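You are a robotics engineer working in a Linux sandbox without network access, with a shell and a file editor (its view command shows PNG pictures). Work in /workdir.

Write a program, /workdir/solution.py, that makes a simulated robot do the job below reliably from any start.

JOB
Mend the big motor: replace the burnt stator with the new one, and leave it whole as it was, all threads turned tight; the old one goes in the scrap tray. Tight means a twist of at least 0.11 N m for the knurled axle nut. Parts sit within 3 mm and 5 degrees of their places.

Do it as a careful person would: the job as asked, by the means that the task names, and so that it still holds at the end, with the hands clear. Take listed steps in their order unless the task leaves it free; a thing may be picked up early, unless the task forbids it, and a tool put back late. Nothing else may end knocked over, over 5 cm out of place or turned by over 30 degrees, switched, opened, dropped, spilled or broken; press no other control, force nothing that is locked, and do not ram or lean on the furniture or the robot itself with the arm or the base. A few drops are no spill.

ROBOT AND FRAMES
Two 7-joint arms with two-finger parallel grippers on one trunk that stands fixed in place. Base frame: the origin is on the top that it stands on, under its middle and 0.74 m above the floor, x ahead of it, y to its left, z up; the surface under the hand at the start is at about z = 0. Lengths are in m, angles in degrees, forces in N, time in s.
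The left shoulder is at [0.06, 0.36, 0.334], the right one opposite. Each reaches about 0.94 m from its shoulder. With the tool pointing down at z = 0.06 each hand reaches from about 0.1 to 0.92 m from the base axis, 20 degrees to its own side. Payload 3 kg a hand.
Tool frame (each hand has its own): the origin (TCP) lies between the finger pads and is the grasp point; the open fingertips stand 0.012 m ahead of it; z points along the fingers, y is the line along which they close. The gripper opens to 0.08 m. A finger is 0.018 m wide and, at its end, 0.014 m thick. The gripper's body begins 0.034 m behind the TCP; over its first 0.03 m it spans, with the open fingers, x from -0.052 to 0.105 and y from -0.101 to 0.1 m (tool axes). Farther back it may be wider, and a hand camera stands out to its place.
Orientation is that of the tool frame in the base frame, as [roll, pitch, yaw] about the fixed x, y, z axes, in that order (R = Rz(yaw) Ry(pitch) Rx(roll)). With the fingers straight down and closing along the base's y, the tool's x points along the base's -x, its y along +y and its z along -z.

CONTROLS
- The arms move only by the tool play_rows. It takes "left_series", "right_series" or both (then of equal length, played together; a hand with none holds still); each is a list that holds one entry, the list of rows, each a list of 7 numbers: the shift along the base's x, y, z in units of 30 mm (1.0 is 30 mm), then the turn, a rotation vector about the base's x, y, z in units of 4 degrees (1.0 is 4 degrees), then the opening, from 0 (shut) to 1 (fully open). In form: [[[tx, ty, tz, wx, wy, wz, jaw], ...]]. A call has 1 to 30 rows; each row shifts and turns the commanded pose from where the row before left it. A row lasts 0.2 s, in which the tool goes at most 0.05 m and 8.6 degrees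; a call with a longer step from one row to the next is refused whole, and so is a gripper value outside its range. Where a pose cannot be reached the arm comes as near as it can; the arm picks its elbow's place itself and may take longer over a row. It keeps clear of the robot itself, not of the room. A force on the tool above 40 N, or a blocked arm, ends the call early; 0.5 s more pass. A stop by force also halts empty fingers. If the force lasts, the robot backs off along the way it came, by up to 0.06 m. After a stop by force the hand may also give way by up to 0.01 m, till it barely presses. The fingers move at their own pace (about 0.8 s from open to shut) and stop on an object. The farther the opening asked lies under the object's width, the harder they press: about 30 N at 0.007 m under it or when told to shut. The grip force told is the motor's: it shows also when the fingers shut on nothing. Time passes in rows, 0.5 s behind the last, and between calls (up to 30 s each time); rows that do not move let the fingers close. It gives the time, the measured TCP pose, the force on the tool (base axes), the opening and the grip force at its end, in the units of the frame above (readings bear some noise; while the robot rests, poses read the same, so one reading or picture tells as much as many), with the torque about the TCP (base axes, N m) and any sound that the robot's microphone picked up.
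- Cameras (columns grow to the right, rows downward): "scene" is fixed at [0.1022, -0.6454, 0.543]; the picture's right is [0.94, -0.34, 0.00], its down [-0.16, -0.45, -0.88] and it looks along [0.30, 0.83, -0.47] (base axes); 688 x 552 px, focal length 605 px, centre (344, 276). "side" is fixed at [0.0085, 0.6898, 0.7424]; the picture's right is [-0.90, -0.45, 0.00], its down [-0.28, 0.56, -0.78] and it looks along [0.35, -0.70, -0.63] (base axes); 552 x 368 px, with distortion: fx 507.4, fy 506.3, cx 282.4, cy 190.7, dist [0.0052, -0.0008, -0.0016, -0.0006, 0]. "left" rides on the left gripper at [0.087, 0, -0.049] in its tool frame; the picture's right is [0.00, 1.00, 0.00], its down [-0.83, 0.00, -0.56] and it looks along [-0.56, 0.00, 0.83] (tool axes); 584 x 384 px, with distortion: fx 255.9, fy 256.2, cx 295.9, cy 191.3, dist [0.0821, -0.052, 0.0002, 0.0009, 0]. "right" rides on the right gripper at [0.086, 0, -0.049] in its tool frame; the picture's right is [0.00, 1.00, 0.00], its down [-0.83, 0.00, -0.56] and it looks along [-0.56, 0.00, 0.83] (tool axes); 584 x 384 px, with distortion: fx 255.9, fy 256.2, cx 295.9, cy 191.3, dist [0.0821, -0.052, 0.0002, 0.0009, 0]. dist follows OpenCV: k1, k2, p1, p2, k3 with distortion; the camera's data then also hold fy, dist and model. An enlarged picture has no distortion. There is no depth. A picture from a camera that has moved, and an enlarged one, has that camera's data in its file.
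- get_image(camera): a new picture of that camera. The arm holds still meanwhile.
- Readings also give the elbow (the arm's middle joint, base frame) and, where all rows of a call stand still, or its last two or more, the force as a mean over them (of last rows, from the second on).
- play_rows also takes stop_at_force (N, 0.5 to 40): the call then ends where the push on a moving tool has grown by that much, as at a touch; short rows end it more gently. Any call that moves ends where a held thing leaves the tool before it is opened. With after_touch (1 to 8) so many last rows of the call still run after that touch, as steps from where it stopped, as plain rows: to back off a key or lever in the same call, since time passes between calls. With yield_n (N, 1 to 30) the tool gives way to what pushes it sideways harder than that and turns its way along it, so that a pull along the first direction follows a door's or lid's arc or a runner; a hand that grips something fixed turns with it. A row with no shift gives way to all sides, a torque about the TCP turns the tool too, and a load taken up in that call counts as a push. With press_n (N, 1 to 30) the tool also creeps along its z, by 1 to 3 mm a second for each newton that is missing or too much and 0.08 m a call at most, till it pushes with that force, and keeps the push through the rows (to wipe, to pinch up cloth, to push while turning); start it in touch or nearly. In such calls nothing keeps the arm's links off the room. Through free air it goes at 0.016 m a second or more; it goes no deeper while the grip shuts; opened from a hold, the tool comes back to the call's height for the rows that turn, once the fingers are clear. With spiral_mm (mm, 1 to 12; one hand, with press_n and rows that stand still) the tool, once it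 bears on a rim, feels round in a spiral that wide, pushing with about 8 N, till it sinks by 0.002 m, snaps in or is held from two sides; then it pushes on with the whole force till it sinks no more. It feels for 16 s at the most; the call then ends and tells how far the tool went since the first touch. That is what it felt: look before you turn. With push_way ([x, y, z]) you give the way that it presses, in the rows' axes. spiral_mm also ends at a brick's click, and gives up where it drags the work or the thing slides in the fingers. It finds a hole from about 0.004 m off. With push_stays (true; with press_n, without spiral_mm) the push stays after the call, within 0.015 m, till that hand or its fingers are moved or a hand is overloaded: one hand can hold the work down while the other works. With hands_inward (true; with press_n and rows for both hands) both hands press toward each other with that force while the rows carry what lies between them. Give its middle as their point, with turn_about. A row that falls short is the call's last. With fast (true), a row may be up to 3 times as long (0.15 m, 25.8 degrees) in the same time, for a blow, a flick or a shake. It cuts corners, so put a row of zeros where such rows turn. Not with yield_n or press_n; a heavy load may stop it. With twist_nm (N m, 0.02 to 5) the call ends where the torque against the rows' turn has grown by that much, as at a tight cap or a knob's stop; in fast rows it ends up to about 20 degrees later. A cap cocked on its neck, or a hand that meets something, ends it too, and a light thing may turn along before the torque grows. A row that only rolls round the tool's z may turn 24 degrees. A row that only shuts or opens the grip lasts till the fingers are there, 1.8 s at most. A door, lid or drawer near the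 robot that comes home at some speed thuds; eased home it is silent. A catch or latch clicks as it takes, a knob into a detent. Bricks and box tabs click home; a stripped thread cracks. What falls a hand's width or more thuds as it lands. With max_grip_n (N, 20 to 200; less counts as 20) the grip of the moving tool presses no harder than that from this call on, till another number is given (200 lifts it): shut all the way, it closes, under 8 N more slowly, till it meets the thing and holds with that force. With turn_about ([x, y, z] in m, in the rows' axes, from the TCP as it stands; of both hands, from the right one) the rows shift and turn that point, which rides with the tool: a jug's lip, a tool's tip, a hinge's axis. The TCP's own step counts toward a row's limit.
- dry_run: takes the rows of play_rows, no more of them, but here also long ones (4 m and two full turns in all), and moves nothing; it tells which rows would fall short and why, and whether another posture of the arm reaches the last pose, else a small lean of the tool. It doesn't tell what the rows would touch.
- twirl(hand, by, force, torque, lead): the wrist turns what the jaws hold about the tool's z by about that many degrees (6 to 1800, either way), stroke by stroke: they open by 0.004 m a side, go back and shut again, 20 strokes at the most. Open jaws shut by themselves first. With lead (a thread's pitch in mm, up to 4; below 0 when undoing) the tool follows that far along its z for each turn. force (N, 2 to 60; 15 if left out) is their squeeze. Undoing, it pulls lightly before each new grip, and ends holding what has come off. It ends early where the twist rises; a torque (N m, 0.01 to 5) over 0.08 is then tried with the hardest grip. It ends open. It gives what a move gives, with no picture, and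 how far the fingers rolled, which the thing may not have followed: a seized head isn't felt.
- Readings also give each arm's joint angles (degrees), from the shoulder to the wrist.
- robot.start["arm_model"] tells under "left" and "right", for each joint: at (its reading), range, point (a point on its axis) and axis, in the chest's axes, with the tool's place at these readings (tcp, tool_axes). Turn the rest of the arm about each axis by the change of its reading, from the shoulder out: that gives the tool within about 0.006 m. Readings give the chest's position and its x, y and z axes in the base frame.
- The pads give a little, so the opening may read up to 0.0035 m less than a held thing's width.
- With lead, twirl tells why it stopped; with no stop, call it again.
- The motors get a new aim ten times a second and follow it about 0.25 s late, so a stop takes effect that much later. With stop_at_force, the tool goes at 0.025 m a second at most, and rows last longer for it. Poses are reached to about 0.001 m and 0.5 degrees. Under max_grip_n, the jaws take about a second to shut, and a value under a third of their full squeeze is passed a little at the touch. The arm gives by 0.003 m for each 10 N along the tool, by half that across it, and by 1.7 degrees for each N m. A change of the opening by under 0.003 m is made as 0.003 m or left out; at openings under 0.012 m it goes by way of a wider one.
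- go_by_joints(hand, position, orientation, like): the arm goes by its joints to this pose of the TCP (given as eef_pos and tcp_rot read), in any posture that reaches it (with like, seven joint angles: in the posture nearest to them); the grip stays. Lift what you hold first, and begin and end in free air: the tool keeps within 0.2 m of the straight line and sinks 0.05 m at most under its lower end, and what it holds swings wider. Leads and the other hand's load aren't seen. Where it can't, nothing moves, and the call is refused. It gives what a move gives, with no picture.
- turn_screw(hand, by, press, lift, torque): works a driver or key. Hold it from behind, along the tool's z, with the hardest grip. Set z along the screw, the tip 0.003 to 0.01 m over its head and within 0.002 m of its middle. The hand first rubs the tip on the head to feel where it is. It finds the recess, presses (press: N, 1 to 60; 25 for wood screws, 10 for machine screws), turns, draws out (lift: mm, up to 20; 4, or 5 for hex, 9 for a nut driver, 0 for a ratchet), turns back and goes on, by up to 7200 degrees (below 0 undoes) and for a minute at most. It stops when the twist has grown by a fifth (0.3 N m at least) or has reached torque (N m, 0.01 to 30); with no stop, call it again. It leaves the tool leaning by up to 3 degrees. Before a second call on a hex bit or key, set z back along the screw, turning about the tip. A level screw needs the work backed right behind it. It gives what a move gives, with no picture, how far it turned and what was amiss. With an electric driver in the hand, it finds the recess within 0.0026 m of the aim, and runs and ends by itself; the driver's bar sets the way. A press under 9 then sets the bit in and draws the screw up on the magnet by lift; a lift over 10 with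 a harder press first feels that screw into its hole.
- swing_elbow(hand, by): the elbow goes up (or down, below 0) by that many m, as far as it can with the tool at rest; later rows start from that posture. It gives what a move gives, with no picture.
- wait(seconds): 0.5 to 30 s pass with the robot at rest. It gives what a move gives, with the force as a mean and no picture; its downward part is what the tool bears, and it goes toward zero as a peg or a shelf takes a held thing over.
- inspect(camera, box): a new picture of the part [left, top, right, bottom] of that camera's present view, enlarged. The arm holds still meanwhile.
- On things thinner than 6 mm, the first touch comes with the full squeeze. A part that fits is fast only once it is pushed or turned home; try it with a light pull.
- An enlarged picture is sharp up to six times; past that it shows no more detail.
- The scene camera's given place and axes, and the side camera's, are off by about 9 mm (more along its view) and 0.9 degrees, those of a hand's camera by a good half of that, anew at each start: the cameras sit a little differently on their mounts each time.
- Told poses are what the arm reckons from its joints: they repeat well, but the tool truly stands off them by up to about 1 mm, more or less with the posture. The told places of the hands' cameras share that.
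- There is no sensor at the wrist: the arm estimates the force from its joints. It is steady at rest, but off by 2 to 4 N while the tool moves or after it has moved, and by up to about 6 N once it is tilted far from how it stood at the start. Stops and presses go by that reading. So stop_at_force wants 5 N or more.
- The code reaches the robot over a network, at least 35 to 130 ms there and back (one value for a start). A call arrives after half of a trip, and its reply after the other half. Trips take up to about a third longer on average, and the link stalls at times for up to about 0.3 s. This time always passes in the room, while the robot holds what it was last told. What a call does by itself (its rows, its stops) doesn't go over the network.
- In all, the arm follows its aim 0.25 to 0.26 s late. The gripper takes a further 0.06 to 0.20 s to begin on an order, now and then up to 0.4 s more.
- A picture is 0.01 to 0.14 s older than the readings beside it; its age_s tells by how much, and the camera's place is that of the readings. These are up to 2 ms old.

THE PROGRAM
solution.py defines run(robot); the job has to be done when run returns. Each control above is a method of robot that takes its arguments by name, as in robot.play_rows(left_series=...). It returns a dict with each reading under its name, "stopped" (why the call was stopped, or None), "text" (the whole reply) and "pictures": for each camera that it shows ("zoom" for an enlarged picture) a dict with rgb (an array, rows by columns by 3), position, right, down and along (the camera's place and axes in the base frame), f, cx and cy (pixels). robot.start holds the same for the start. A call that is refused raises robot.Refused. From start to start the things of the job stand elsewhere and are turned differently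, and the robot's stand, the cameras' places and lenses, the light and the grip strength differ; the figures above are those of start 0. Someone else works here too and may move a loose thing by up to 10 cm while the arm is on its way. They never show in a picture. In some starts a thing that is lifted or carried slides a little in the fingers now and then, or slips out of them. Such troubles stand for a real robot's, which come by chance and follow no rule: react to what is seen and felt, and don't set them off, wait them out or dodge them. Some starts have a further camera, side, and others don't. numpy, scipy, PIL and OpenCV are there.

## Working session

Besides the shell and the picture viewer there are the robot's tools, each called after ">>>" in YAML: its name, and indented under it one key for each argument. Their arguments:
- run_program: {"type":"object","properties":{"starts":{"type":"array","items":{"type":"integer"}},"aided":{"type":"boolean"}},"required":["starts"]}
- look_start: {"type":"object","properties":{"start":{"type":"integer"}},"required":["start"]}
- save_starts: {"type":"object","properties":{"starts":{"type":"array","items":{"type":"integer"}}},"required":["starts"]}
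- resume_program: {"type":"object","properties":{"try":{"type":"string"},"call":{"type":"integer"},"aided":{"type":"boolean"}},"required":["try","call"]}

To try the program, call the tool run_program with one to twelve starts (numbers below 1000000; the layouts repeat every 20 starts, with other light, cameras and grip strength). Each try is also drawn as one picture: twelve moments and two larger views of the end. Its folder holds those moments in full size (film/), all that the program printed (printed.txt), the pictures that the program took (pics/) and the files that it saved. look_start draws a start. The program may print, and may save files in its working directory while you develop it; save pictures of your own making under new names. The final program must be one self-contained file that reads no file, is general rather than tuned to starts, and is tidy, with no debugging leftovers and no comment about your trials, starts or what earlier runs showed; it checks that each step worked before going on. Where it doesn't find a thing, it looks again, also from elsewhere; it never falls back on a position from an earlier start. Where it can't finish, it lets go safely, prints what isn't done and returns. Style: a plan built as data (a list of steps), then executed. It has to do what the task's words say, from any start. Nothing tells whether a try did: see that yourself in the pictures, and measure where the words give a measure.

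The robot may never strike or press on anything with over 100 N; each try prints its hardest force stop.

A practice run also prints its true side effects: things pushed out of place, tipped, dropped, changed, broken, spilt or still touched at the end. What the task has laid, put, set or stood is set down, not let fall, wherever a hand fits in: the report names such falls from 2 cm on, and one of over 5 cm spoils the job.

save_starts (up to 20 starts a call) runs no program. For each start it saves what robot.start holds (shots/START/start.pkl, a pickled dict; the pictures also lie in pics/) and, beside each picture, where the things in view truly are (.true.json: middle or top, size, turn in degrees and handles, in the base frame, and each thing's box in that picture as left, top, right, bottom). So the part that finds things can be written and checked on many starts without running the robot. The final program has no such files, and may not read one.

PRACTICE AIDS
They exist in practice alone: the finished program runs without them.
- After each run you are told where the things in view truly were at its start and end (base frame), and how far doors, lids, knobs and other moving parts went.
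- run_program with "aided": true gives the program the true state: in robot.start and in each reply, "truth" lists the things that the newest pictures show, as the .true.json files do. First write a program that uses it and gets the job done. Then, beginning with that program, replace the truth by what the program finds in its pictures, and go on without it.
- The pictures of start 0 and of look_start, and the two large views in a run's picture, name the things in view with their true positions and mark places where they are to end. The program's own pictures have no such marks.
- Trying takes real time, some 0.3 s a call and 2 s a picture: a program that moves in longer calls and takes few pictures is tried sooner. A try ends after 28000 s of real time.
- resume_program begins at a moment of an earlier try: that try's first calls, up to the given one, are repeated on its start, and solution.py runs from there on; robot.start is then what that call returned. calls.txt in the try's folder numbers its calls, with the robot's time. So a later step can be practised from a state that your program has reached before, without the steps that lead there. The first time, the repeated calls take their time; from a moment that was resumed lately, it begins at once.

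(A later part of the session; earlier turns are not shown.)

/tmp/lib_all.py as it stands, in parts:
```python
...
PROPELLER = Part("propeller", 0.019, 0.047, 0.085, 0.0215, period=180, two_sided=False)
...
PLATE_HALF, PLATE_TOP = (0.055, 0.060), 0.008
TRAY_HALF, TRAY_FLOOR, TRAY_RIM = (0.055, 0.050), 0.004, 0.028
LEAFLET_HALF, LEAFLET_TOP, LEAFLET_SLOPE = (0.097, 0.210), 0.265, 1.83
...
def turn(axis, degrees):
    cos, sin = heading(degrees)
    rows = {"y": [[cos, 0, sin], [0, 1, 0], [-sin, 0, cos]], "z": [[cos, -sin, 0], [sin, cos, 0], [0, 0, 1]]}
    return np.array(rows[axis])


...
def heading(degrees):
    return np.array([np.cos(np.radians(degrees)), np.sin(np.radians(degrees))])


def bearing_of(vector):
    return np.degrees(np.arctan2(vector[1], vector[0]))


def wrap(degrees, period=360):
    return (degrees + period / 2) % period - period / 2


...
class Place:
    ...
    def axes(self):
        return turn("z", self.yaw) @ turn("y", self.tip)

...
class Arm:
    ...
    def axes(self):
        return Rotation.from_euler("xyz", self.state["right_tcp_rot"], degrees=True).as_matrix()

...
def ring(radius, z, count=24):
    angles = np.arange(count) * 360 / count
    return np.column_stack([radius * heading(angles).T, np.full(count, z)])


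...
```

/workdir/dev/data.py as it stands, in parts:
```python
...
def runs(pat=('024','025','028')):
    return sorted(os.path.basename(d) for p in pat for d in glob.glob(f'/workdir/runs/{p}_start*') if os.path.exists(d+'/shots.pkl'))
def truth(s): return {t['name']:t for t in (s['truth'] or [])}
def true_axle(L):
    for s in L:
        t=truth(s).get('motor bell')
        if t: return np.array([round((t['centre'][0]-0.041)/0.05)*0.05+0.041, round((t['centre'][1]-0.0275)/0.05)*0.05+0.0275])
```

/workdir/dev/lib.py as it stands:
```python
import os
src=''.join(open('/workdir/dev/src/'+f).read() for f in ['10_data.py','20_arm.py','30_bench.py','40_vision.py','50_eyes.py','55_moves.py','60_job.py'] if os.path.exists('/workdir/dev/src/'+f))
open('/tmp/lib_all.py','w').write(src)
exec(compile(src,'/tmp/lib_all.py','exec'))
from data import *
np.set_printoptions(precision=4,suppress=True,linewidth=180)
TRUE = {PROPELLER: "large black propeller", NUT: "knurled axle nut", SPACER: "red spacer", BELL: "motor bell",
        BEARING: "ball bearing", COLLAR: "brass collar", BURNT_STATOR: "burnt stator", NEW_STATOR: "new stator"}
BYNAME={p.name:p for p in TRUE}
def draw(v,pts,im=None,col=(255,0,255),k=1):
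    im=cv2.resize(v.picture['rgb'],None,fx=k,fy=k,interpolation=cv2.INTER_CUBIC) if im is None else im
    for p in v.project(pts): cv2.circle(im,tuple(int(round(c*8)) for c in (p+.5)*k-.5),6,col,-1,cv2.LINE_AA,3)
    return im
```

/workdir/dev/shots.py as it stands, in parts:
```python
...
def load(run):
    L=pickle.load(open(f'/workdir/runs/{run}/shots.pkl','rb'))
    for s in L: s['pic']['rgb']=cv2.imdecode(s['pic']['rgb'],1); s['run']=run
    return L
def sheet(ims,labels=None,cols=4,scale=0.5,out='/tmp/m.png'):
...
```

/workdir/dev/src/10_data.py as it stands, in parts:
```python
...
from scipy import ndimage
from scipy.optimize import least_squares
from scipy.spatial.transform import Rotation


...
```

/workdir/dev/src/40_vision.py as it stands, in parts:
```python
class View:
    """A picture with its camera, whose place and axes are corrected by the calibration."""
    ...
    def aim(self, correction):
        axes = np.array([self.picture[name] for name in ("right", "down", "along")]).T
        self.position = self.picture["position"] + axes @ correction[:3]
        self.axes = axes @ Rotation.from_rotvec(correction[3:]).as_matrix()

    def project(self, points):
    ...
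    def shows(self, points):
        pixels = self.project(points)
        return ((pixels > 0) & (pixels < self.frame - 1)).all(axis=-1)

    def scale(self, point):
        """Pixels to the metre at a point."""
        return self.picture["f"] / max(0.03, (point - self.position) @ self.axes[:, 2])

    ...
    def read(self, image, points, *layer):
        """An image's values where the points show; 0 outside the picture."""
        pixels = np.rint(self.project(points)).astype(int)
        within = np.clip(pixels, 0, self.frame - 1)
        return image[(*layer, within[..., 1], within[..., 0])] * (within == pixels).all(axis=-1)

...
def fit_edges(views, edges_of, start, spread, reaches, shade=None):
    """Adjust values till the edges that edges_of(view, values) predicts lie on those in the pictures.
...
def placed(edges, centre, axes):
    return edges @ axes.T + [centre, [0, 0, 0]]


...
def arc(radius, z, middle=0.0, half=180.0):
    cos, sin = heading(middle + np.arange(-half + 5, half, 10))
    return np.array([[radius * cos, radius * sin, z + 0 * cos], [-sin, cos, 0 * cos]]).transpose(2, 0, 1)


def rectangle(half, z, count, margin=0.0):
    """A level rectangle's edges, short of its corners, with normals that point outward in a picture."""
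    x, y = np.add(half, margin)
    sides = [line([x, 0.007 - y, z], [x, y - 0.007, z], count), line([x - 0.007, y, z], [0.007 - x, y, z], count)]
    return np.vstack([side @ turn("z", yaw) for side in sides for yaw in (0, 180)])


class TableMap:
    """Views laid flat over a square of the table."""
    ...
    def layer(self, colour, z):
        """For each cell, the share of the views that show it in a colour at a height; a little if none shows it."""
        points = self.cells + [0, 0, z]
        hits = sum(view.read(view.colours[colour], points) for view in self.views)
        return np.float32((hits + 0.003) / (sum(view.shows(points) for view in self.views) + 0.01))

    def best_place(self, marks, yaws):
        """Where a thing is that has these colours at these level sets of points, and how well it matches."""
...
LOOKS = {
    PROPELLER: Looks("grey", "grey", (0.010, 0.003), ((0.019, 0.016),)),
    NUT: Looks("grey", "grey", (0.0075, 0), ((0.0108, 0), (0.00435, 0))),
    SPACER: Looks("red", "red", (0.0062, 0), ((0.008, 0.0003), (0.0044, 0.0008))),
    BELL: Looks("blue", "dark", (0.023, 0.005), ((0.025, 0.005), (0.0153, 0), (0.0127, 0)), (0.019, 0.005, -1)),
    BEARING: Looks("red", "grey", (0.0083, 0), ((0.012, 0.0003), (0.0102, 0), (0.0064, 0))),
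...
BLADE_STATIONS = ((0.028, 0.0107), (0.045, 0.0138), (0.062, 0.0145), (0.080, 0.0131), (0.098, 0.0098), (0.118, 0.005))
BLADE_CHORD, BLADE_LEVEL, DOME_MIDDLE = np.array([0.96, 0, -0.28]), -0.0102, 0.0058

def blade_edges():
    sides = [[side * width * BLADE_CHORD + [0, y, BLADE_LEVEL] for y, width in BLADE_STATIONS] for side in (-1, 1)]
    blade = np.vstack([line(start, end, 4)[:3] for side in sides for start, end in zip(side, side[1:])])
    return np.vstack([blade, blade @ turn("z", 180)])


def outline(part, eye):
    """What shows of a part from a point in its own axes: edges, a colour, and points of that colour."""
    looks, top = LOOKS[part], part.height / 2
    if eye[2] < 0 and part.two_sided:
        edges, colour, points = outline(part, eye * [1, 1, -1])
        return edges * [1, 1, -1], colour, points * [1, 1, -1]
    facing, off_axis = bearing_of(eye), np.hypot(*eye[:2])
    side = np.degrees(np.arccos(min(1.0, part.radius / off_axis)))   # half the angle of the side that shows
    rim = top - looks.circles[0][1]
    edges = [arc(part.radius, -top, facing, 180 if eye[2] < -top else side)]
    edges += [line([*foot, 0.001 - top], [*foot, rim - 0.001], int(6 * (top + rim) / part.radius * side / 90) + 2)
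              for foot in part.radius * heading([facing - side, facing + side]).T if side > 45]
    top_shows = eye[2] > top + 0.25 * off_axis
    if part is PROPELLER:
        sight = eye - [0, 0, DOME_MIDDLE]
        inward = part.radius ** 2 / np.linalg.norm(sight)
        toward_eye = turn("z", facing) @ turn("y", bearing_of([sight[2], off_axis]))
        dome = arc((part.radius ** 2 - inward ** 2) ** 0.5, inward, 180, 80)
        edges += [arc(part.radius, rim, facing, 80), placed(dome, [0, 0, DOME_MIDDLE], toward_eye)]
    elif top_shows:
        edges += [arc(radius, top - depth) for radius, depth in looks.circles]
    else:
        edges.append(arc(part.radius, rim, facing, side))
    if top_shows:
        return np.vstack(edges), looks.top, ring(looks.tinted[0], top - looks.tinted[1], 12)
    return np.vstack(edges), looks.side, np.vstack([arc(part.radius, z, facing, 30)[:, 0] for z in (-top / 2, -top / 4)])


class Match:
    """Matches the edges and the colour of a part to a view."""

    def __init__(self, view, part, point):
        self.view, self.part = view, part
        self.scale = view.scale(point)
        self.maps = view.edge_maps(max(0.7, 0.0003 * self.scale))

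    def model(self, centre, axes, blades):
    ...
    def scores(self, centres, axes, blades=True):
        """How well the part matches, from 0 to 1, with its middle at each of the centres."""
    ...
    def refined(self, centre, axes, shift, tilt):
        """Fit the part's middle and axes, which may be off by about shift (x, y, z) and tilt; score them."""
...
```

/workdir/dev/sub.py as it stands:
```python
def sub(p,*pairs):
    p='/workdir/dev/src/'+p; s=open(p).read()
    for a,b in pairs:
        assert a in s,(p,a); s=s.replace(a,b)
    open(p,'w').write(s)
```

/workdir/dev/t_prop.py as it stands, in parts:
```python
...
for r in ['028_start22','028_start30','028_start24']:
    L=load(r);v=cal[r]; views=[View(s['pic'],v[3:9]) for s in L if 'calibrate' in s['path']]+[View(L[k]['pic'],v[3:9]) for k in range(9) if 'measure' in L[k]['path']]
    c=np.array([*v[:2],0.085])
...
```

```bash
cd /workdir/dev; cat > mk_rays.py <<'E'
from lib import *
import pickle,sys,time
cal=pickle.load(open('cal.pkl','rb'))
R={}
g=np.arange(-.005,.005,.0007); G=np.array([(x,y,0) for x in g for y in g])
for r,v in cal.items():
    R[r]=[];n={}
    for i,s in enumerate(load(r)):
        hand='in_hand' in s['path']
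        if 'measure' not in s['path'] and not hand: continue
        p=BYNAME[s['loc']['part']]; t=truth(s).get(TRUE[p])
        if not t or t['tilt']>1 or p is PROPELLER or (not hand and np.linalg.norm(s['loc']['place']['centre']-t['centre'])>.01): continue
        n[p]=n.get(p,0)+1
        if n[p]>8: continue
        w=View(s['pic'],v[3:9]); c=np.array(t['centre']); m=Match(w,p,c)
        sc=m.scores(c+G,np.eye(3),False); c1=c+G[sc.argmax()]
        q,c2,ax=m.refined(c1,np.eye(3),(.002,.002,.001),.1)
        if q>.4: R[r].append(dict(hand=hand,part=p.name,true=c,cam=(c2-w.position)@w.axes,q=q,pic={k:s['pic'][k] for k in('position','right','down','along')},state=s['state']))
pickle.dump(R,open('rays.pkl','wb'))
E
time python3 mk_rays.py
cat > t_cal2.py <<'E'
from lib import *
import pickle,sys
cal=pickle.load(open('cal.pkl','rb')); R=pickle.load(open('rays.pkl','rb'))
def evaluate(name,out):
    E={0:[],1:[]};A=[]
    for r,v in out.items():
        e={0:[],1:[]}
        for d in R[r]:
            w=View({**d['pic'],'rgb':np.zeros((2,2,3))},v[3:9]); ray=w.axes@d['cam']; c=d['true']
            p=w.position+ray*(c[2]-w.position[2])/ray[2]; away=ray[:2]/np.linalg.norm(ray[:2]); x=(p-c)[:2]
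            e[d['hand']].append([x@away,x[0]*away[1]-x[1]*away[0],(w.position+ray-c)[2]])
        for k in e:
            if e[k]: E[k].append(1000*np.median(e[k],0))
        A.append(1000*(v[:2]-AX[r]))
    print(name,'axle sd',np.std(A,0).round(2),*[f"| {'hand' if k else 'hover'} mean {np.mean(E[k],0).round(2)} sd {np.std(E[k],0).round(2)} max {np.abs(E[k]).max(0).round(1)}" for k in E])
V={};AX={}
for r in list(cal)[4:]:
    L=load(r); AX[r]=true_axle(L); V[r]=[s['pic'] for s in L if 'calibrate' in s['path']]
evaluate('base',{r:cal[r] for r in V})
for name,plate,prop,top in (('all+prop',1,1,.008),('sil+prop',2,1,.008),('prop',0,1,.008),('sil',2,0,.008),('sil+prop 7',2,1,.007)):
    out={}
    for r in V:
        v=cal[r]; views=[View(p,v[3:9]) for p in V[r]]; M={}
        for w in views:
            e=rectangle(PLATE_HALF,top,24); c=np.array([*v[:2],0]); eye=w.position-c
            out_n=np.cross(e[:,1],[0,0,1]); sil=((eye-e[:,0])*out_n).sum(1)<0
            pe=np.vstack([outline(PROPELLER,eye-[0,0,.1085])[0],blade_edges()])
            M[w]=(e if plate==1 else e[sil] if plate==2 else e[:0], pe if prop else pe[:0])
        def edges(view,v):
            view.aim(v[3:9]); a,b=M[view]
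            return np.vstack([placed(a,[*v[:2],0],turn('z',v[2])),placed(b,[*v[:2],.1085+v[10]],turn('z',v[9]))])
        st=np.array([*v[:9],0,0.])
        out[r],sh=fit_edges(views,edges,st,np.array([.01,.01,2,.006,.006,.01,.01,.01,.01,3,.0002]),(5,3,2))
    evaluate(name,out)
E
time python3 t_cal2.py
```

```text
base axle sd [0.65 0.67] | hover mean [ 1.13 -0.    0.19] sd [0.6  0.56 0.26] max [2.8 1.2 0.7] | hand mean [2.24 0.07 0.4 ] sd [0.79 0.48 0.3 ] max [4.1 0.9 0.9]
all+prop axle sd [0.64 0.64] | hover mean [ 0.85 -0.03 -0.12] sd [0.53 0.59 0.24] max [2.  1.4 0.7] | hand mean [1.74 0.05 0.07] sd [0.6  0.49 0.3 ] max [3.  1.1 0.6]
sil+prop axle sd [0.64 0.64] | hover mean [ 0.87 -0.06 -0.11] sd [0.53 0.59 0.23] max [2.1 1.5 0.5] | hand mean [1.77 0.02 0.09] sd [0.59 0.49 0.27] max [3.  1.2 0.4]
prop axle sd [0.62 0.63] | hover mean [ 0.66 -0.07 -0.86] sd [0.58 0.57 0.29] max [1.9 1.4 1.5] | hand mean [ 1.29 -0.03 -0.64] sd [0.69 0.48 0.36] max [2.7 1.2 1.4]
sil axle sd [0.7  0.67] | hover mean [0.71 0.   0.47] sd [0.57 0.56 0.32] max [1.9 1.2 1.1] | hand mean [1.84 0.07 0.69] sd [0.81 0.47 0.38] max [3.1 0.9 1.4]
sil+prop 7 axle sd [0.63 0.64] | hover mean [ 0.66 -0.04 -0.68] sd [0.55 0.59 0.22] max [1.9 1.4 1.1] | hand mean [ 1.24  0.04 -0.48] sd [0.63 0.49 0.3 ] max [2.7 1.2 1.1]
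real	1m0.546s
user	0m58.929s
sys	0m1.628s

real	0m27.200s
user	0m40.171s
sys	0m0.208s
```

```bash
cd /workdir/dev; cat > t_cal3.py <<'E'
from lib import *
import pickle,sys
cal=pickle.load(open('cal.pkl','rb')); R=pickle.load(open('rays.pkl','rb'))
rows={}
for r in list(cal)[4:]:
    v=cal[r]
    for d in R[r]:
        w=View({**d['pic'],'rgb':np.zeros((2,2,3))},v[3:9]); t=(d['true']-w.position)@w.axes; c=d['cam']
        rows.setdefault((d['hand'],d['part'],d['true'][2]>.04),[]).append([1000*np.linalg.norm(t),np.degrees(np.arctan2(t[1],t[2])),1000*(c[1]/c[2]-t[1]/t[2])*t[2],1000*(c[2]-t[2])])
for k in sorted(rows): a=np.array(rows[k]); print(k,len(a),np.median(a,0).round(2))
L=load('028_start21')
for s in L[:14]: p=s['pic']; print(p['rgb'].shape,p['f'],p.get('fy'),p['cx'],p['cy'],p['age_s'],np.round(p['along'],3))
E
python3 t_cal3.py
```

```text
(False, 'bearing', np.False_) 37 [139.48   4.38   1.04  -0.51]
(False, 'bearing', np.True_) 37 [144.94   2.47   0.64  -0.29]
(False, 'bell', np.False_) 40 [139.54   3.8    1.03   0.12]
(False, 'bell', np.True_) 36 [149.36   1.02   0.74   0.63]
(False, 'brass collar', np.False_) 38 [139.23   4.56   0.92   1.57]
(False, 'brass collar', np.True_) 37 [152.47   0.6    0.64   0.44]
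(False, 'burnt stator', np.False_) 50 [153.23  17.43   0.92  -0.43]
(False, 'burnt stator', np.True_) 26 [180.69  15.25   0.67   0.08]
(False, 'knurled nut', np.False_) 38 [137.34   4.86   1.33   1.89]
(False, 'knurled nut', np.True_) 48 [136.29   5.76   1.09   0.62]
(False, 'new stator', np.False_) 21 [152.18  14.28   1.24  -0.21]
(False, 'new stator', np.True_) 13 [183.75  14.77   1.22  -0.46]
(False, 'red spacer', np.False_) 39 [139.76   4.53   1.12   1.  ]
(False, 'red spacer', np.True_) 35 [137.35   4.97   0.85   0.43]
(True, 'bearing', np.False_) 37 [106.17  21.35   1.46   0.12]
(True, 'bearing', np.True_) 13 [108.86  20.78   1.66   0.11]
(True, 'bell', np.False_) 14 [110.45  19.14   1.37   0.18]
(True, 'bell', np.True_) 37 [108.11  19.25   1.47   0.26]
(True, 'brass collar', np.False_) 36 [106.31  21.41   1.47   1.8 ]
(True, 'brass collar', np.True_) 13 [107.76  21.11   1.62   1.7 ]
(True, 'burnt stator', np.False_) 4 [116.43  23.33   1.52  -0.58]
(True, 'burnt stator', np.True_) 37 [109.21  23.91   1.18  -0.63]
(True, 'knurled nut', np.False_) 30 [105.99  22.18   1.63   1.69]
(True, 'knurled nut', np.True_) 20 [104.19  22.5    1.93   1.32]
(True, 'new stator', np.False_) 13 [115.3   23.08   0.99  -0.43]
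(True, 'new stator', np.True_) 13 [115.13  23.11   1.22  -0.44]
(True, 'red spacer', np.False_) 29 [109.27  20.12   1.56   0.78]
(True, 'red spacer', np.True_) 23 [106.44  20.81   1.73   0.79]
(384, 584, 3) 255.9 256.2 295.9 191.3 0.031 [ 0.001  0.    -1.   ]
(384, 584, 3) 255.9 256.2 295.9 191.3 0.028 [ 0.008  0.002 -1.   ]
(385, 584, 3) 514.1 None 297.0 338.3 0.043 [ 0.002  0.562 -0.827]
(385, 584, 3) 371.3 None 296.2 237.9 0.025 [ 0.565  0.002 -0.825]
(385, 584, 3) 370.0 None 297.6 239.8 0.028 [ 0.003  0.562 -0.827]
(385, 584, 3) 371.3 None 294.7 240.6 0.032 [-0.562  0.004 -0.827]
(385, 584, 3) 466.1 None 294.8 132.3 0.051 [-0.069  0.002 -0.998]
(385, 584, 3) 466.1 None 298.2 132.3 0.045 [-0.003  0.072 -0.997]
(385, 584, 3) 235.8 None 303.1 191.5 0.028 [ 0.001  0.566 -0.824]
(385, 584, 3) 500.7 None 298.6 17.7 0.053 [-0.098  0.554 -0.827]
(385, 584, 3) 235.8 None 303.1 191.5 0.033 [-0.098  0.554 -0.826]
(385, 584, 3) 852.5 None 299.9 104.7 0.04 [ 0.003  0.564 -0.826]
(385, 584, 3) 741.8 None 300.4 -107.8 0.049 [-0.428 -0.36  -0.829]
(385, 584, 3) 863.6 None 295.0 98.4 0.039 [-0.428 -0.359 -0.829]
```

```bash
cd /workdir/dev; cat > t_cal4.py <<'E'
from lib import *
import pickle,sys
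cal=pickle.load(open('cal.pkl','rb')); R=pickle.load(open('rays.pkl','rb'))
A=[];D=[]
for r in list(cal)[4:]:
    v=cal[r]; L=load(r); ax=true_axle(L)
    if len(R[r])<25: continue
    ws=[View({**d['pic'],'rgb':np.zeros((2,2,3))},v[3:9]) for d in R[r]]
    def res(x):
        o=[]
        for w,d in zip(ws,R[r]):
            w.aim(x); t=(d['true']-w.position)@w.axes; c=d['cam']
            o+=[*((c[:2]/c[2]-t[:2]/t[2])*t[2]/.0007),(c[2]-t[2])/.0012]
        return np.r_[o,(x-v[3:9])/[.005,.005,.005,.01,.003,.002]]
    f=least_squares(res,v[3:9],x_scale=.01,loss='soft_l1'); x=f.x; D.append(x-v[3:9])
    views=[View(s['pic'],x) for s in L if 'calibrate' in s['path']]
    out=[]
    for w in views:
        e=rectangle(PLATE_HALF,0,24)
        q,sh=fit_edges([w],lambda w,q:placed(e,[ax[0]+q[0],ax[1]+q[1],q[2]],turn('z',q[3])),[0,0,.008,0],np.array([.003,.003,.005,1]),(6,3,2))
        away=w.axes[:2,2]; away=-w.axes[:2,1]*-1; away/=np.linalg.norm(away)
        out.append([q[:2]@away,q[2]])
    if len(out)==6: A.append(out)
print('ray fit - cal',(np.mean(D,0)*1000).round(1),(np.std(D,0)*1000).round(1))
print((1000*np.mean(A,0)).round(2).T); print((1000*np.std(A,0)).round(2).T)
E
python3 t_cal4.py
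```

```text
ray fit - cal [ 0.2 -2.4 -0.2 -8.5 -0.5  0.1] [0.5 0.5 0.4 4.2 0.9 0.7]
[[ 0.49 -0.3  -0.04 -0.45  0.26  0.7 ]
 [ 7.85  6.76  7.9   6.06  7.46  7.91]]
[[0.68 0.65 0.46 1.33 1.53 0.6 ]
 [0.26 0.23 0.23 0.25 0.44 0.47]]
```

```bash
cd /workdir/dev; cat > t_cal5.py <<'E'
from lib import *
import pickle,sys
cal=pickle.load(open('cal.pkl','rb')); R=pickle.load(open('rays.pkl','rb'))
TC={};Q=[]
Y=np.array([s[0] for s in BLADE_STATIONS]);Wd=np.array([s[1] for s in BLADE_STATIONS])
for r in list(cal):
    v=cal[r]; L=load(r); ax=true_axle(L)
    if len(R[r])<25: continue
    ws=[View({**d['pic'],'rgb':np.zeros((2,2,3))},v[3:9]) for d in R[r]]
    def res(x):
        o=[]
        for w,d in zip(ws,R[r]):
            w.aim(x); t=(d['true']-w.position)@w.axes; c=d['cam']
            o+=[*((c[:2]/c[2]-t[:2]/t[2])*t[2]/.0007),(c[2]-t[2])/.0012]
        return np.r_[o,(x-v[3:9])/[.005,.005,.005,.01,.003,.002]]
    x=TC[r]=least_squares(res,v[3:9],x_scale=.01,loss='soft_l1').x
    for s in L:
        kind=[k for k in('calibrate','measure','in_hand') if k in s['path']]
        t=truth(s).get(TRUE[PROPELLER])
        if not kind or not t or (kind[0]!='calibrate' and s['loc']['part']!='propeller') or t['tilt']>1: continue
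        w=View(s['pic'],x); c=np.array([*t['centre'][:2],np.mean(t['foot_top_z'])]); A=turn('z',t['yaw']+90); eye=(w.position-c)@A
        if kind[0]=='measure' and w.scale(c)<1000: continue
        facing=bearing_of(eye); out=[]
        sight=eye-[0,0,DOME_MIDDLE]; inward=.019**2/np.linalg.norm(sight); T=turn("z", facing) @ turn("y", bearing_of([sight[2], np.hypot(*eye[:2])]))
        for e in (arc(.019,.0075,facing,80),placed(arc((.019**2-inward**2)**.5,inward,180,80),[0,0,DOME_MIDDLE],T),blade_edges()):
            e=e[w.shows(c+e[:,0]@A.T)]
            if len(e)<8: out.append(np.nan); continue
            q,sh=fit_edges([w],lambda w,q:placed(e,c+[0,0,q[0]],A),[0],np.array([.004]),[max(3,k*w.scale(c)) for k in(.002,.001)])
            out.append(q[0] if sh>.5 else np.nan)
        Q.append((kind[0],round(bearing_of([eye[2],np.hypot(*eye[:2])])/10)*10,out))
pickle.dump(TC,open('truecal.pkl','wb'))
for k in sorted({q[:2] for q in Q}):
    a=1000*np.array([q[2] for q in Q if q[:2]==k]); print(k,len(a),np.nanmedian(a,0).round(2),np.nanstd(a,0).round(2))
print(t)
E
python3 t_cal5.py 2>&1 | grep -v -i "warn\|var =\|print"
```

```text
('calibrate', 10) 6 [-0.41  2.24  0.13] [3.94 2.05 2.29]
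('calibrate', 20) 29 [-1.94  0.33 -0.77] [3.1  1.41 2.1 ]
('calibrate', 30) 2 [-3.75 -1.24 -2.16] [0.18 0.37 1.17]
('calibrate', 40) 42 [-2.24 -1.   -1.45] [0.89 0.53 1.03]
('in_hand', 60) 35 [-1.03 -0.96 -2.02] [0.46 0.31 0.  ]
('in_hand', 70) 4 [-1.06   nan -1.37] [0.13  nan 0.  ]
('measure', 40) 52 [-2.49 -0.66 -0.59] [0.76 0.45 0.93]
('measure', 50) 6 [-2.86 -1.03 -1.44] [0.67 0.26 0.39]
{'name': 'large black propeller', 'centre': [0.291, 0.278, 0.108], 'size': [0.254, 0.038, 0.047], 'yaw': -90.0, 'tilt': 0, 'foot_top_z': [0.085, 0.132]}
```

```bash
cd /workdir/dev; cat > t_ov.py <<'E'
from lib import *
import pickle,sys
TC=pickle.load(open('truecal.pkl','rb')); ims=[]
for r in ['028_start22','028_start30']:
    L=load(r); x=TC[r]
    S=[s for s in L if 'calibrate' in s['path']]; S=[S[1],S[-1]]+[s for s in L if 'in_hand' in s['path'] and s['loc']['part']=='propeller'][:1]
    for s in S:
        t=truth(s).get(TRUE[PROPELLER]); w=View(s['pic'],x); c=np.array([*t['centre'][:2],np.mean(t['foot_top_z'])]); A=turn('z',t['yaw']+90); eye=(w.position-c)@A
        e=np.vstack([outline(PROPELLER,eye)[0],blade_edges()]); k=400/(w.scale(c)*.06)
        im=draw(w,c+e[:,0]@A.T,k=k); p=(w.project(c)*k).astype(int); im=cv2.copyMakeBorder(im,300,300,300,300,0)
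        ims.append(im[p[1]+100:p[1]+540,p[0]+100:p[0]+500])
sheet(ims,None,3,1)
E
python3 t_ov.py
```

```text
(no output)
```

View /tmp/m.png

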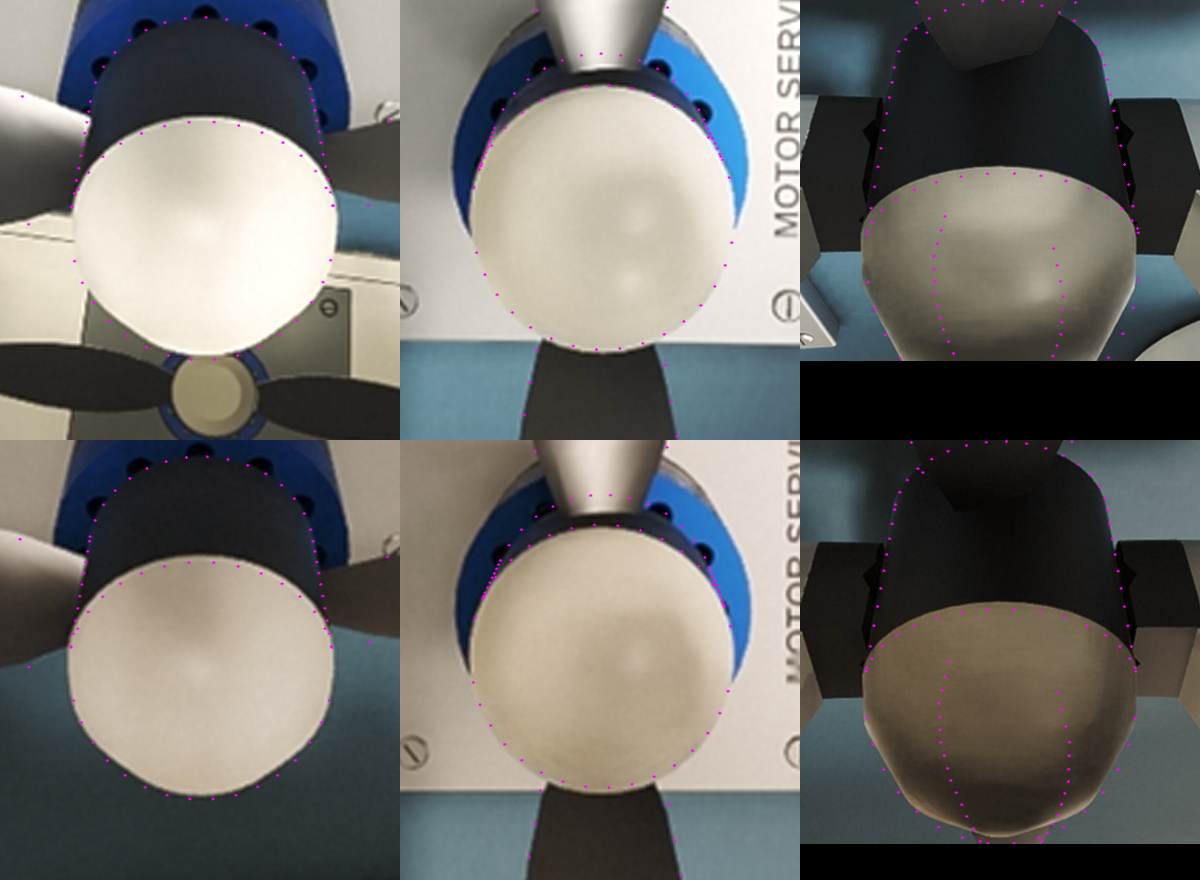

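```bash
cd /workdir/dev; python3 - <<'E'
from sub import sub
s=open('src/40_vision.py').read()
a=s.index('def outline(part, eye):'); b=s.index('class Match:')
s=s[:a]+'''def silhouette(points, eye, count=48):
    """Edges round the convex shape that the points span, evenly spaced as the eye sees them."""
    seen = (points - eye) @ turn("z", bearing_of(eye)) @ turn("y", bearing_of([eye[2], np.hypot(*eye[:2])]))
    flat = seen[:, :2] / seen[:, 2:]
    start = ConvexHull(flat).vertices
    end = np.roll(start, -1)
    lengths = np.linalg.norm(flat[end] - flat[start], axis=1)
    marks = np.interp(np.arange(count) / count * lengths.sum(), [0, *np.cumsum(lengths)], np.arange(len(start) + 1))
    spans = (points[end] - points[start])[marks.astype(int)]
    return np.stack([points[start[marks.astype(int)]] + (marks % 1)[:, None] * spans,
                     spans / np.linalg.norm(spans, axis=1, keepdims=True)], axis=1)


def outline(part, eye):
    """What shows of a part from a point in its own axes: edges, a colour, and points of that colour."""
    looks, top = LOOKS[part], part.height / 2
    if eye[2] < 0 and part.two_sided:
        edges, colour, points = outline(part, eye * [1, 1, -1])
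        return edges * [1, 1, -1], colour, points * [1, 1, -1]
    profile = [(part.radius, part.height - 0.0003), *(DOME if part is PROPELLER else looks.circles[:1])]
    edges = silhouette(np.vstack([ring(radius, top - depth, 48) for radius, depth in profile]), eye)
    facing = bearing_of(eye)
    if eye[2] < top + 0.25 * np.hypot(*eye[:2]):
        return edges, looks.side, np.vstack([arc(part.radius, -top / step, facing, 30)[:, 0] for step in (2, 4)])
    circles = [arc(radius, top - depth, facing, 180 if number else 80)
               for number, (radius, depth) in enumerate(looks.circles)]
    return np.vstack([edges, *circles]), looks.top, ring(looks.tinted[0], top - looks.tinted[1], 12)


'''+s[b:]
s=s.replace("BLADE_CHORD, BLADE_LEVEL, DOME_MIDDLE = np.array([0.96, 0, -0.28]), -0.0102, 0.0058","BLADE_CHORD, BLADE_LEVEL = np.array([0.96, 0, -0.28]), -0.0115\nDOME = ((0.019, 0.014), (0.012, 0.004), (0.001, 0))")
open('src/40_vision.py','w').write(s)
sub('10_data.py',("from scipy.optimize import least_squares\n","from scipy.optimize import least_squares\nfrom scipy.spatial import ConvexHull\n"))
E
cat > t_dome.py <<'E'
import lib
from lib import *
import pickle,sys
TC=pickle.load(open('truecal.pkl','rb')); OUT=[]
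for r in list(TC)[::2]:
    L=load(r); x=TC[r]; P={}
    for s in L:
        kind=[k for k in('calibrate','in_hand') if k in s['path']]; t=truth(s).get(TRUE[PROPELLER])
        if not kind or not t or (kind[0]!='calibrate' and s['loc']['part']!='propeller') or t['tilt']>1: continue
        P[View(s['pic'],x)]=(np.array([*t['centre'][:2],np.mean(t['foot_top_z'])]),turn('z',t['yaw']+90))
    def edges(w,q):
        c,A=P[w]; eye=(w.position-c)@A; top=.0235
        prof=[(.019,.0467),(q[0],q[1]),(q[2],q[3]),(.001,0)]
        b=blade_edges()[3:15]+[[0,0,q[5]],[0,0,0]]
        return placed(np.vstack([silhouette(np.vstack([ring(a,top-d,48) for a,d in prof]),eye),arc(q[0],top-q[4],bearing_of(eye),80),b]),c,A)
    q,sh=fit_edges(list(P),edges,[.019,.014,.012,.004,.0175,0],np.array([.0003,.002,.002,.002,.002,.002]),(6,4,3))
    OUT.append([*(1000*q),sh])
print(np.round(OUT,2)); print(np.median(OUT,0))
E
time python3 t_dome.py
```

```text
[[19.48 14.83 13.1   5.13 17.06 -1.    0.63]
 [19.04 13.84 12.18  3.86 17.16  0.17  0.49]
 [19.45 13.86 13.61  5.31 16.54 -0.19  0.63]
 [19.29 13.78 12.87  4.64 17.13 -0.53  0.66]
 [19.   13.97 12.02  3.99 17.45 -0.    0.56]
 [19.48 14.72 11.37  3.45 17.1  -1.67  0.59]
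 [18.98 12.84 11.17  2.54 17.65  0.68  0.5 ]]
[19.2863 13.8632 12.1818  3.9859 17.1327 -0.194   0.5863]
real	0m8.330s
user	0m8.315s
sys	0m0.141s
```

```bash
cd /workdir/dev; python3 - <<'E'
from sub import sub
sub('40_vision.py',("DOME = ((0.019, 0.014), (0.012, 0.004), (0.001, 0))","DOME = ((0.0193, 0.017), (0.0193, 0.014), (0.0122, 0.004), (0.001, 0))"),
("((0.019, 0.016),)","((0.0193, 0.017),)"),("-0.0115","-0.0117"))
E
cat > src/50_eyes.py <<'E'


def round_edge(half, z, *margins):
    return np.vstack([rectangle(half, z, 5, margin)[:, 0] for margin in margins])


def across_leaflet(z, ys, before=0.0):
    return np.array([[z / LEAFLET_SLOPE - before, side * y, z] for y in ys for side in (-1, 1)])


MOTOR_MARKS = [("grey", round_edge(PLATE_HALF, PLATE_TOP, -0.006)), ("table", round_edge(PLATE_HALF, 0, 0.008)),
               ("blue", ring(0.023, 0.082, 12)), ("grey", ring(0.012, 0.122, 6))]
TRAY_MARKS = [("red", round_edge(TRAY_HALF, TRAY_RIM, -0.002, -0.006)),
              ("table", round_edge(TRAY_HALF, TRAY_RIM, 0.002, 0.006))]
LEAFLET_MARKS = [("table", across_leaflet(0, np.arange(0.02, 0.21, 0.03), 0.008)),
                 ("grey", across_leaflet(0.012, np.arange(0.02, 0.21, 0.03))),
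                 ("grey", across_leaflet(0.03, (0.19, 0.2))), ("table", across_leaflet(0.03, (0.22, 0.23)))]
E
cat > t_survey.py <<'E'
from lib import *
import pickle,sys,time
cal=pickle.load(open('cal.pkl','rb')); ims=[]
done=set()
for r in runs(('024','028')):
    L=load(r); T={}
    for s in L[:4][::-1]: T.update(truth(s))
    lay=int(r.split('start')[1])%20
    for corr in ([np.zeros(6)]+([cal[r][3:9]] if r in cal else []))[int(sys.argv[1]):][:1]:
        views=[View(s['pic'],corr) for s in L if 'survey' in s['path']]
        for w in views: w.frame[1]=272
        t0=time.time(); m=TableMap(views,(.35,.05),.6,.004)
        o=f"{r[2:]:10s}"
        for marks,yaws,true,ty in ((MOTOR_MARKS,range(-90,90,10),true_axle(L),0),(TRAY_MARKS,range(-90,90,5),np.array(T['lift scrap']['top'][:2]),T['lift scrap']['yaw']),
                (LEAFLET_MARKS,range(-60,61,2),np.array(T['motor leaflet']['centre'][:2])-.097*heading(T['motor leaflet']['yaw']+90),T['motor leaflet']['yaw']+90)):
            q,p=m.best_place(marks,yaws); o+=f" | {q:.2f} {np.rint(1000*(p.centre[:2]-true)).astype(int)} {wrap(p.yaw-ty,180):4.0f}"
        print(o,f"({ty:.0f}) far {m.far_edge-true_axle(L)[0]:.2f} {time.time()-t0:.1f}s")
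        ims.append(np.dstack([m.layer('red',.028),m.bare>.03,m.layer('grey',0)])[::-1,::-1].__mul__(255).astype(np.uint8))
sheet(ims,None,6,.9)
E
python3 t_survey.py 0
```

```text
4_start0   | 4.75 [-241  121]  -60 | 5.61 [ 79 387]   65 | 7.87 [-592 -240]  -28 (8) far 0.47 0.4s
4_start1   | 5.22 [-289  -91]  -30 | 5.80 [ 137 -202]   16 | 10.32 [-519  331]    5 (-5) far 0.47 0.4s
4_start11  | 3.26 [-187 -473]  -90 | 3.60 [364 202]   -3 | 11.40 [-429   67]   14 (-14) far 0.45 0.4s
4_start14  | 6.16 [163 203]    0 | 5.77 [  85 -275]   17 | 13.26 [-352  176]  -12 (14) far 0.48 0.4s
4_start17  | 4.85 [-277 -295]  -30 | 5.72 [104 137]   22 | 8.82 [-528  156]    0 (0) far 0.45 0.4s
4_start2   | 3.22 [ 327 -545]  -60 | 5.79 [-34 478]  -90 | 12.57 [-429  146]   11 (-9) far 0.46 0.4s
4_start3   | 4.79 [-195 -113]   20 | 5.79 [164 627]   78 | 8.47 [-469  268]    6 (-6) far 0.46 0.4s
4_start4   | 3.66 [-221  209]  -30 | 4.49 [264  38]  -72 | 8.22 [-140   98]   17 (-7) far 0.47 0.4s
4_start5   | 4.96 [-241 -119]  -60 | 5.08 [ 84 639]   29 | 9.30 [-427  157]    5 (-5) far 0.46 0.4s
4_start6   | 4.79 [-141  145]  -60 | 5.80 [  37 -312]   -6 | 8.47 [ 38 196]   -9 (9) far 0.45 0.4s
4_start8   | 4.72 [-303 -313]  -60 | 6.14 [146 633]   75 | 8.53 [ -27 -272]   21 (-17) far 0.47 0.4s
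4_start9   | 5.05 [ -91 -445]  -30 | 5.70 [ 44 285]  -75 | 10.01 [-28  51]    7 (5) far 0.45 0.4s
8_start21  | 4.75 [-241  -59]  -60 | 4.11 [277 194]  -74 | 8.52 [ 217 -201]    9 (-5) far 0.45 0.4s
8_start22  | 4.73 [-353 -297]    0 | 3.16 [-318  206]  -85 | 7.98 [-25  38]   11 (-9) far 0.44 0.4s
8_start24  | 5.34 [-257 -179]  -90 | 5.36 [ 64 514]   23 | 12.84 [-508  202]    9 (-7) far 0.45 0.4s
8_start27  | 4.70 [-241  -15]    0 | 5.66 [ 47 340]  -78 | 7.17 [-572 -288]   42 (-20) far 0.46 0.3s
8_start28  | 4.62 [-191 -161]    0 | 5.70 [150 261]   75 | 7.75 [-511   87]   -5 (-17) far 0.45 0.3s
8_start29  | 4.94 [ 161 -141]  -30 | 2.82 [ 36 393]  -85 | 8.46 [ -60 -317]   -3 (5) far 0.44 0.4s
8_start30  | 4.85 [ 373 -157]    0 | 3.69 [-93 690]  -11 | 7.18 [ 298 -414]   -1 (9) far 0.43 0.4s
8_start34  | 3.09 [155 -73]  -90 | 5.77 [  89 -275]   17 | 8.46 [  68 -244]  -12 (14) far 0.45 0.4s
8_start35  | 5.29 [ 215 -141]  -30 | 2.97 [ 394 -195]   25 | 10.07 [-480  220]  -16 (16) far 0.47 0.4s
8_start37  | 5.50 [-333 -295]   60 | 6.49 [216  45]   22 | 8.12 [-524  152]    2 (0) far 0.45 0.4s
```

View /tmp/m.png

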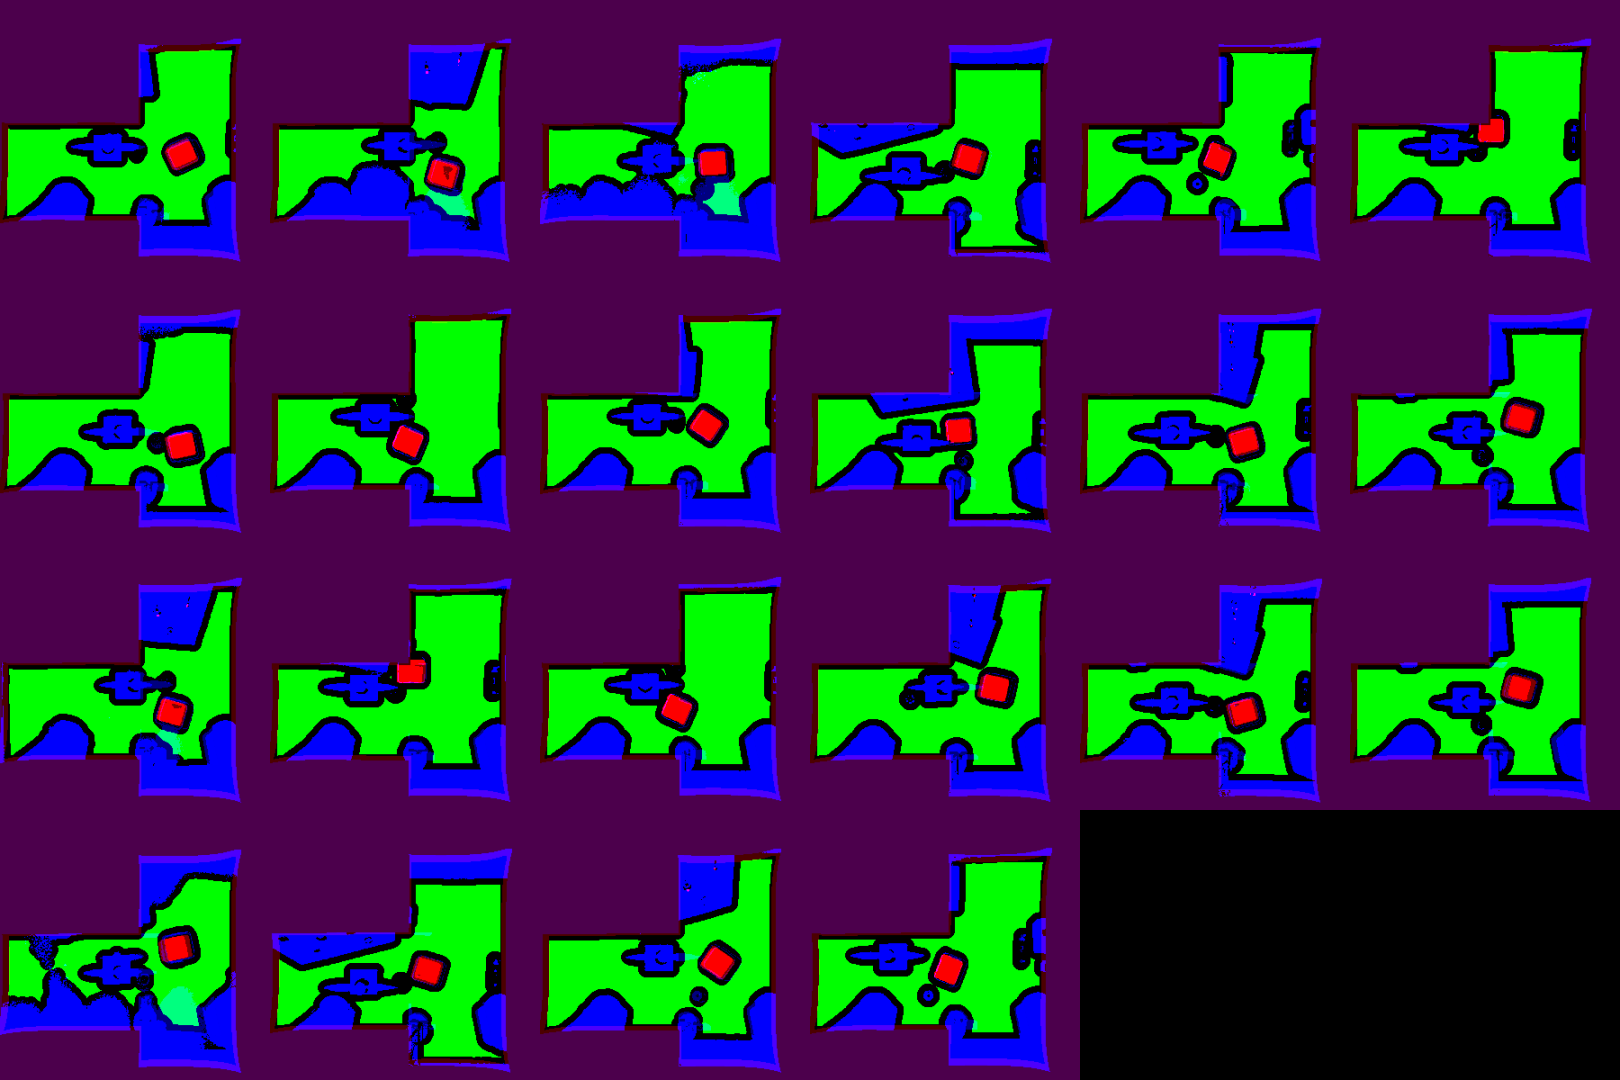

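```bash
cd /workdir/dev; cat > t_tab.py <<'E'
from lib import *
ims=[];lab=[]
for r in ['024_start1','024_start11','028_start30','028_start24']:
    L=load(r); s=L[1]; w=View(s['pic'],np.zeros(6)); R,G,B=np.moveaxis(w.light,-1,0)
    ims+=[s['pic']['rgb'],cv2.applyColorMap(np.uint8(np.clip((B-R+.2)/.8,0,1)*255),cv2.COLORMAP_TURBO)[...,::-1]]
    H=np.histogram2d((B-G)[:272].ravel(),(R-G)[:272].ravel(),bins=384,range=[[-.4,.4],[-.5,.3]])[0]
    h=cv2.cvtColor(np.uint8(np.clip(np.log1p(H)*50,0,255)),cv2.COLOR_GRAY2RGB); 
    for k in range(0,384,48): h[k,:]|=40; h[:,k]|=40
    h[192,:,0]=255;h[:,240,0]=255; ims.append(h); lab+=[r,'B-R -.2...6','x=R-G y=B-G grid .1']
sheet(ims,lab,3,.7)
E
python3 t_tab.py
```

```text
(no output)
```

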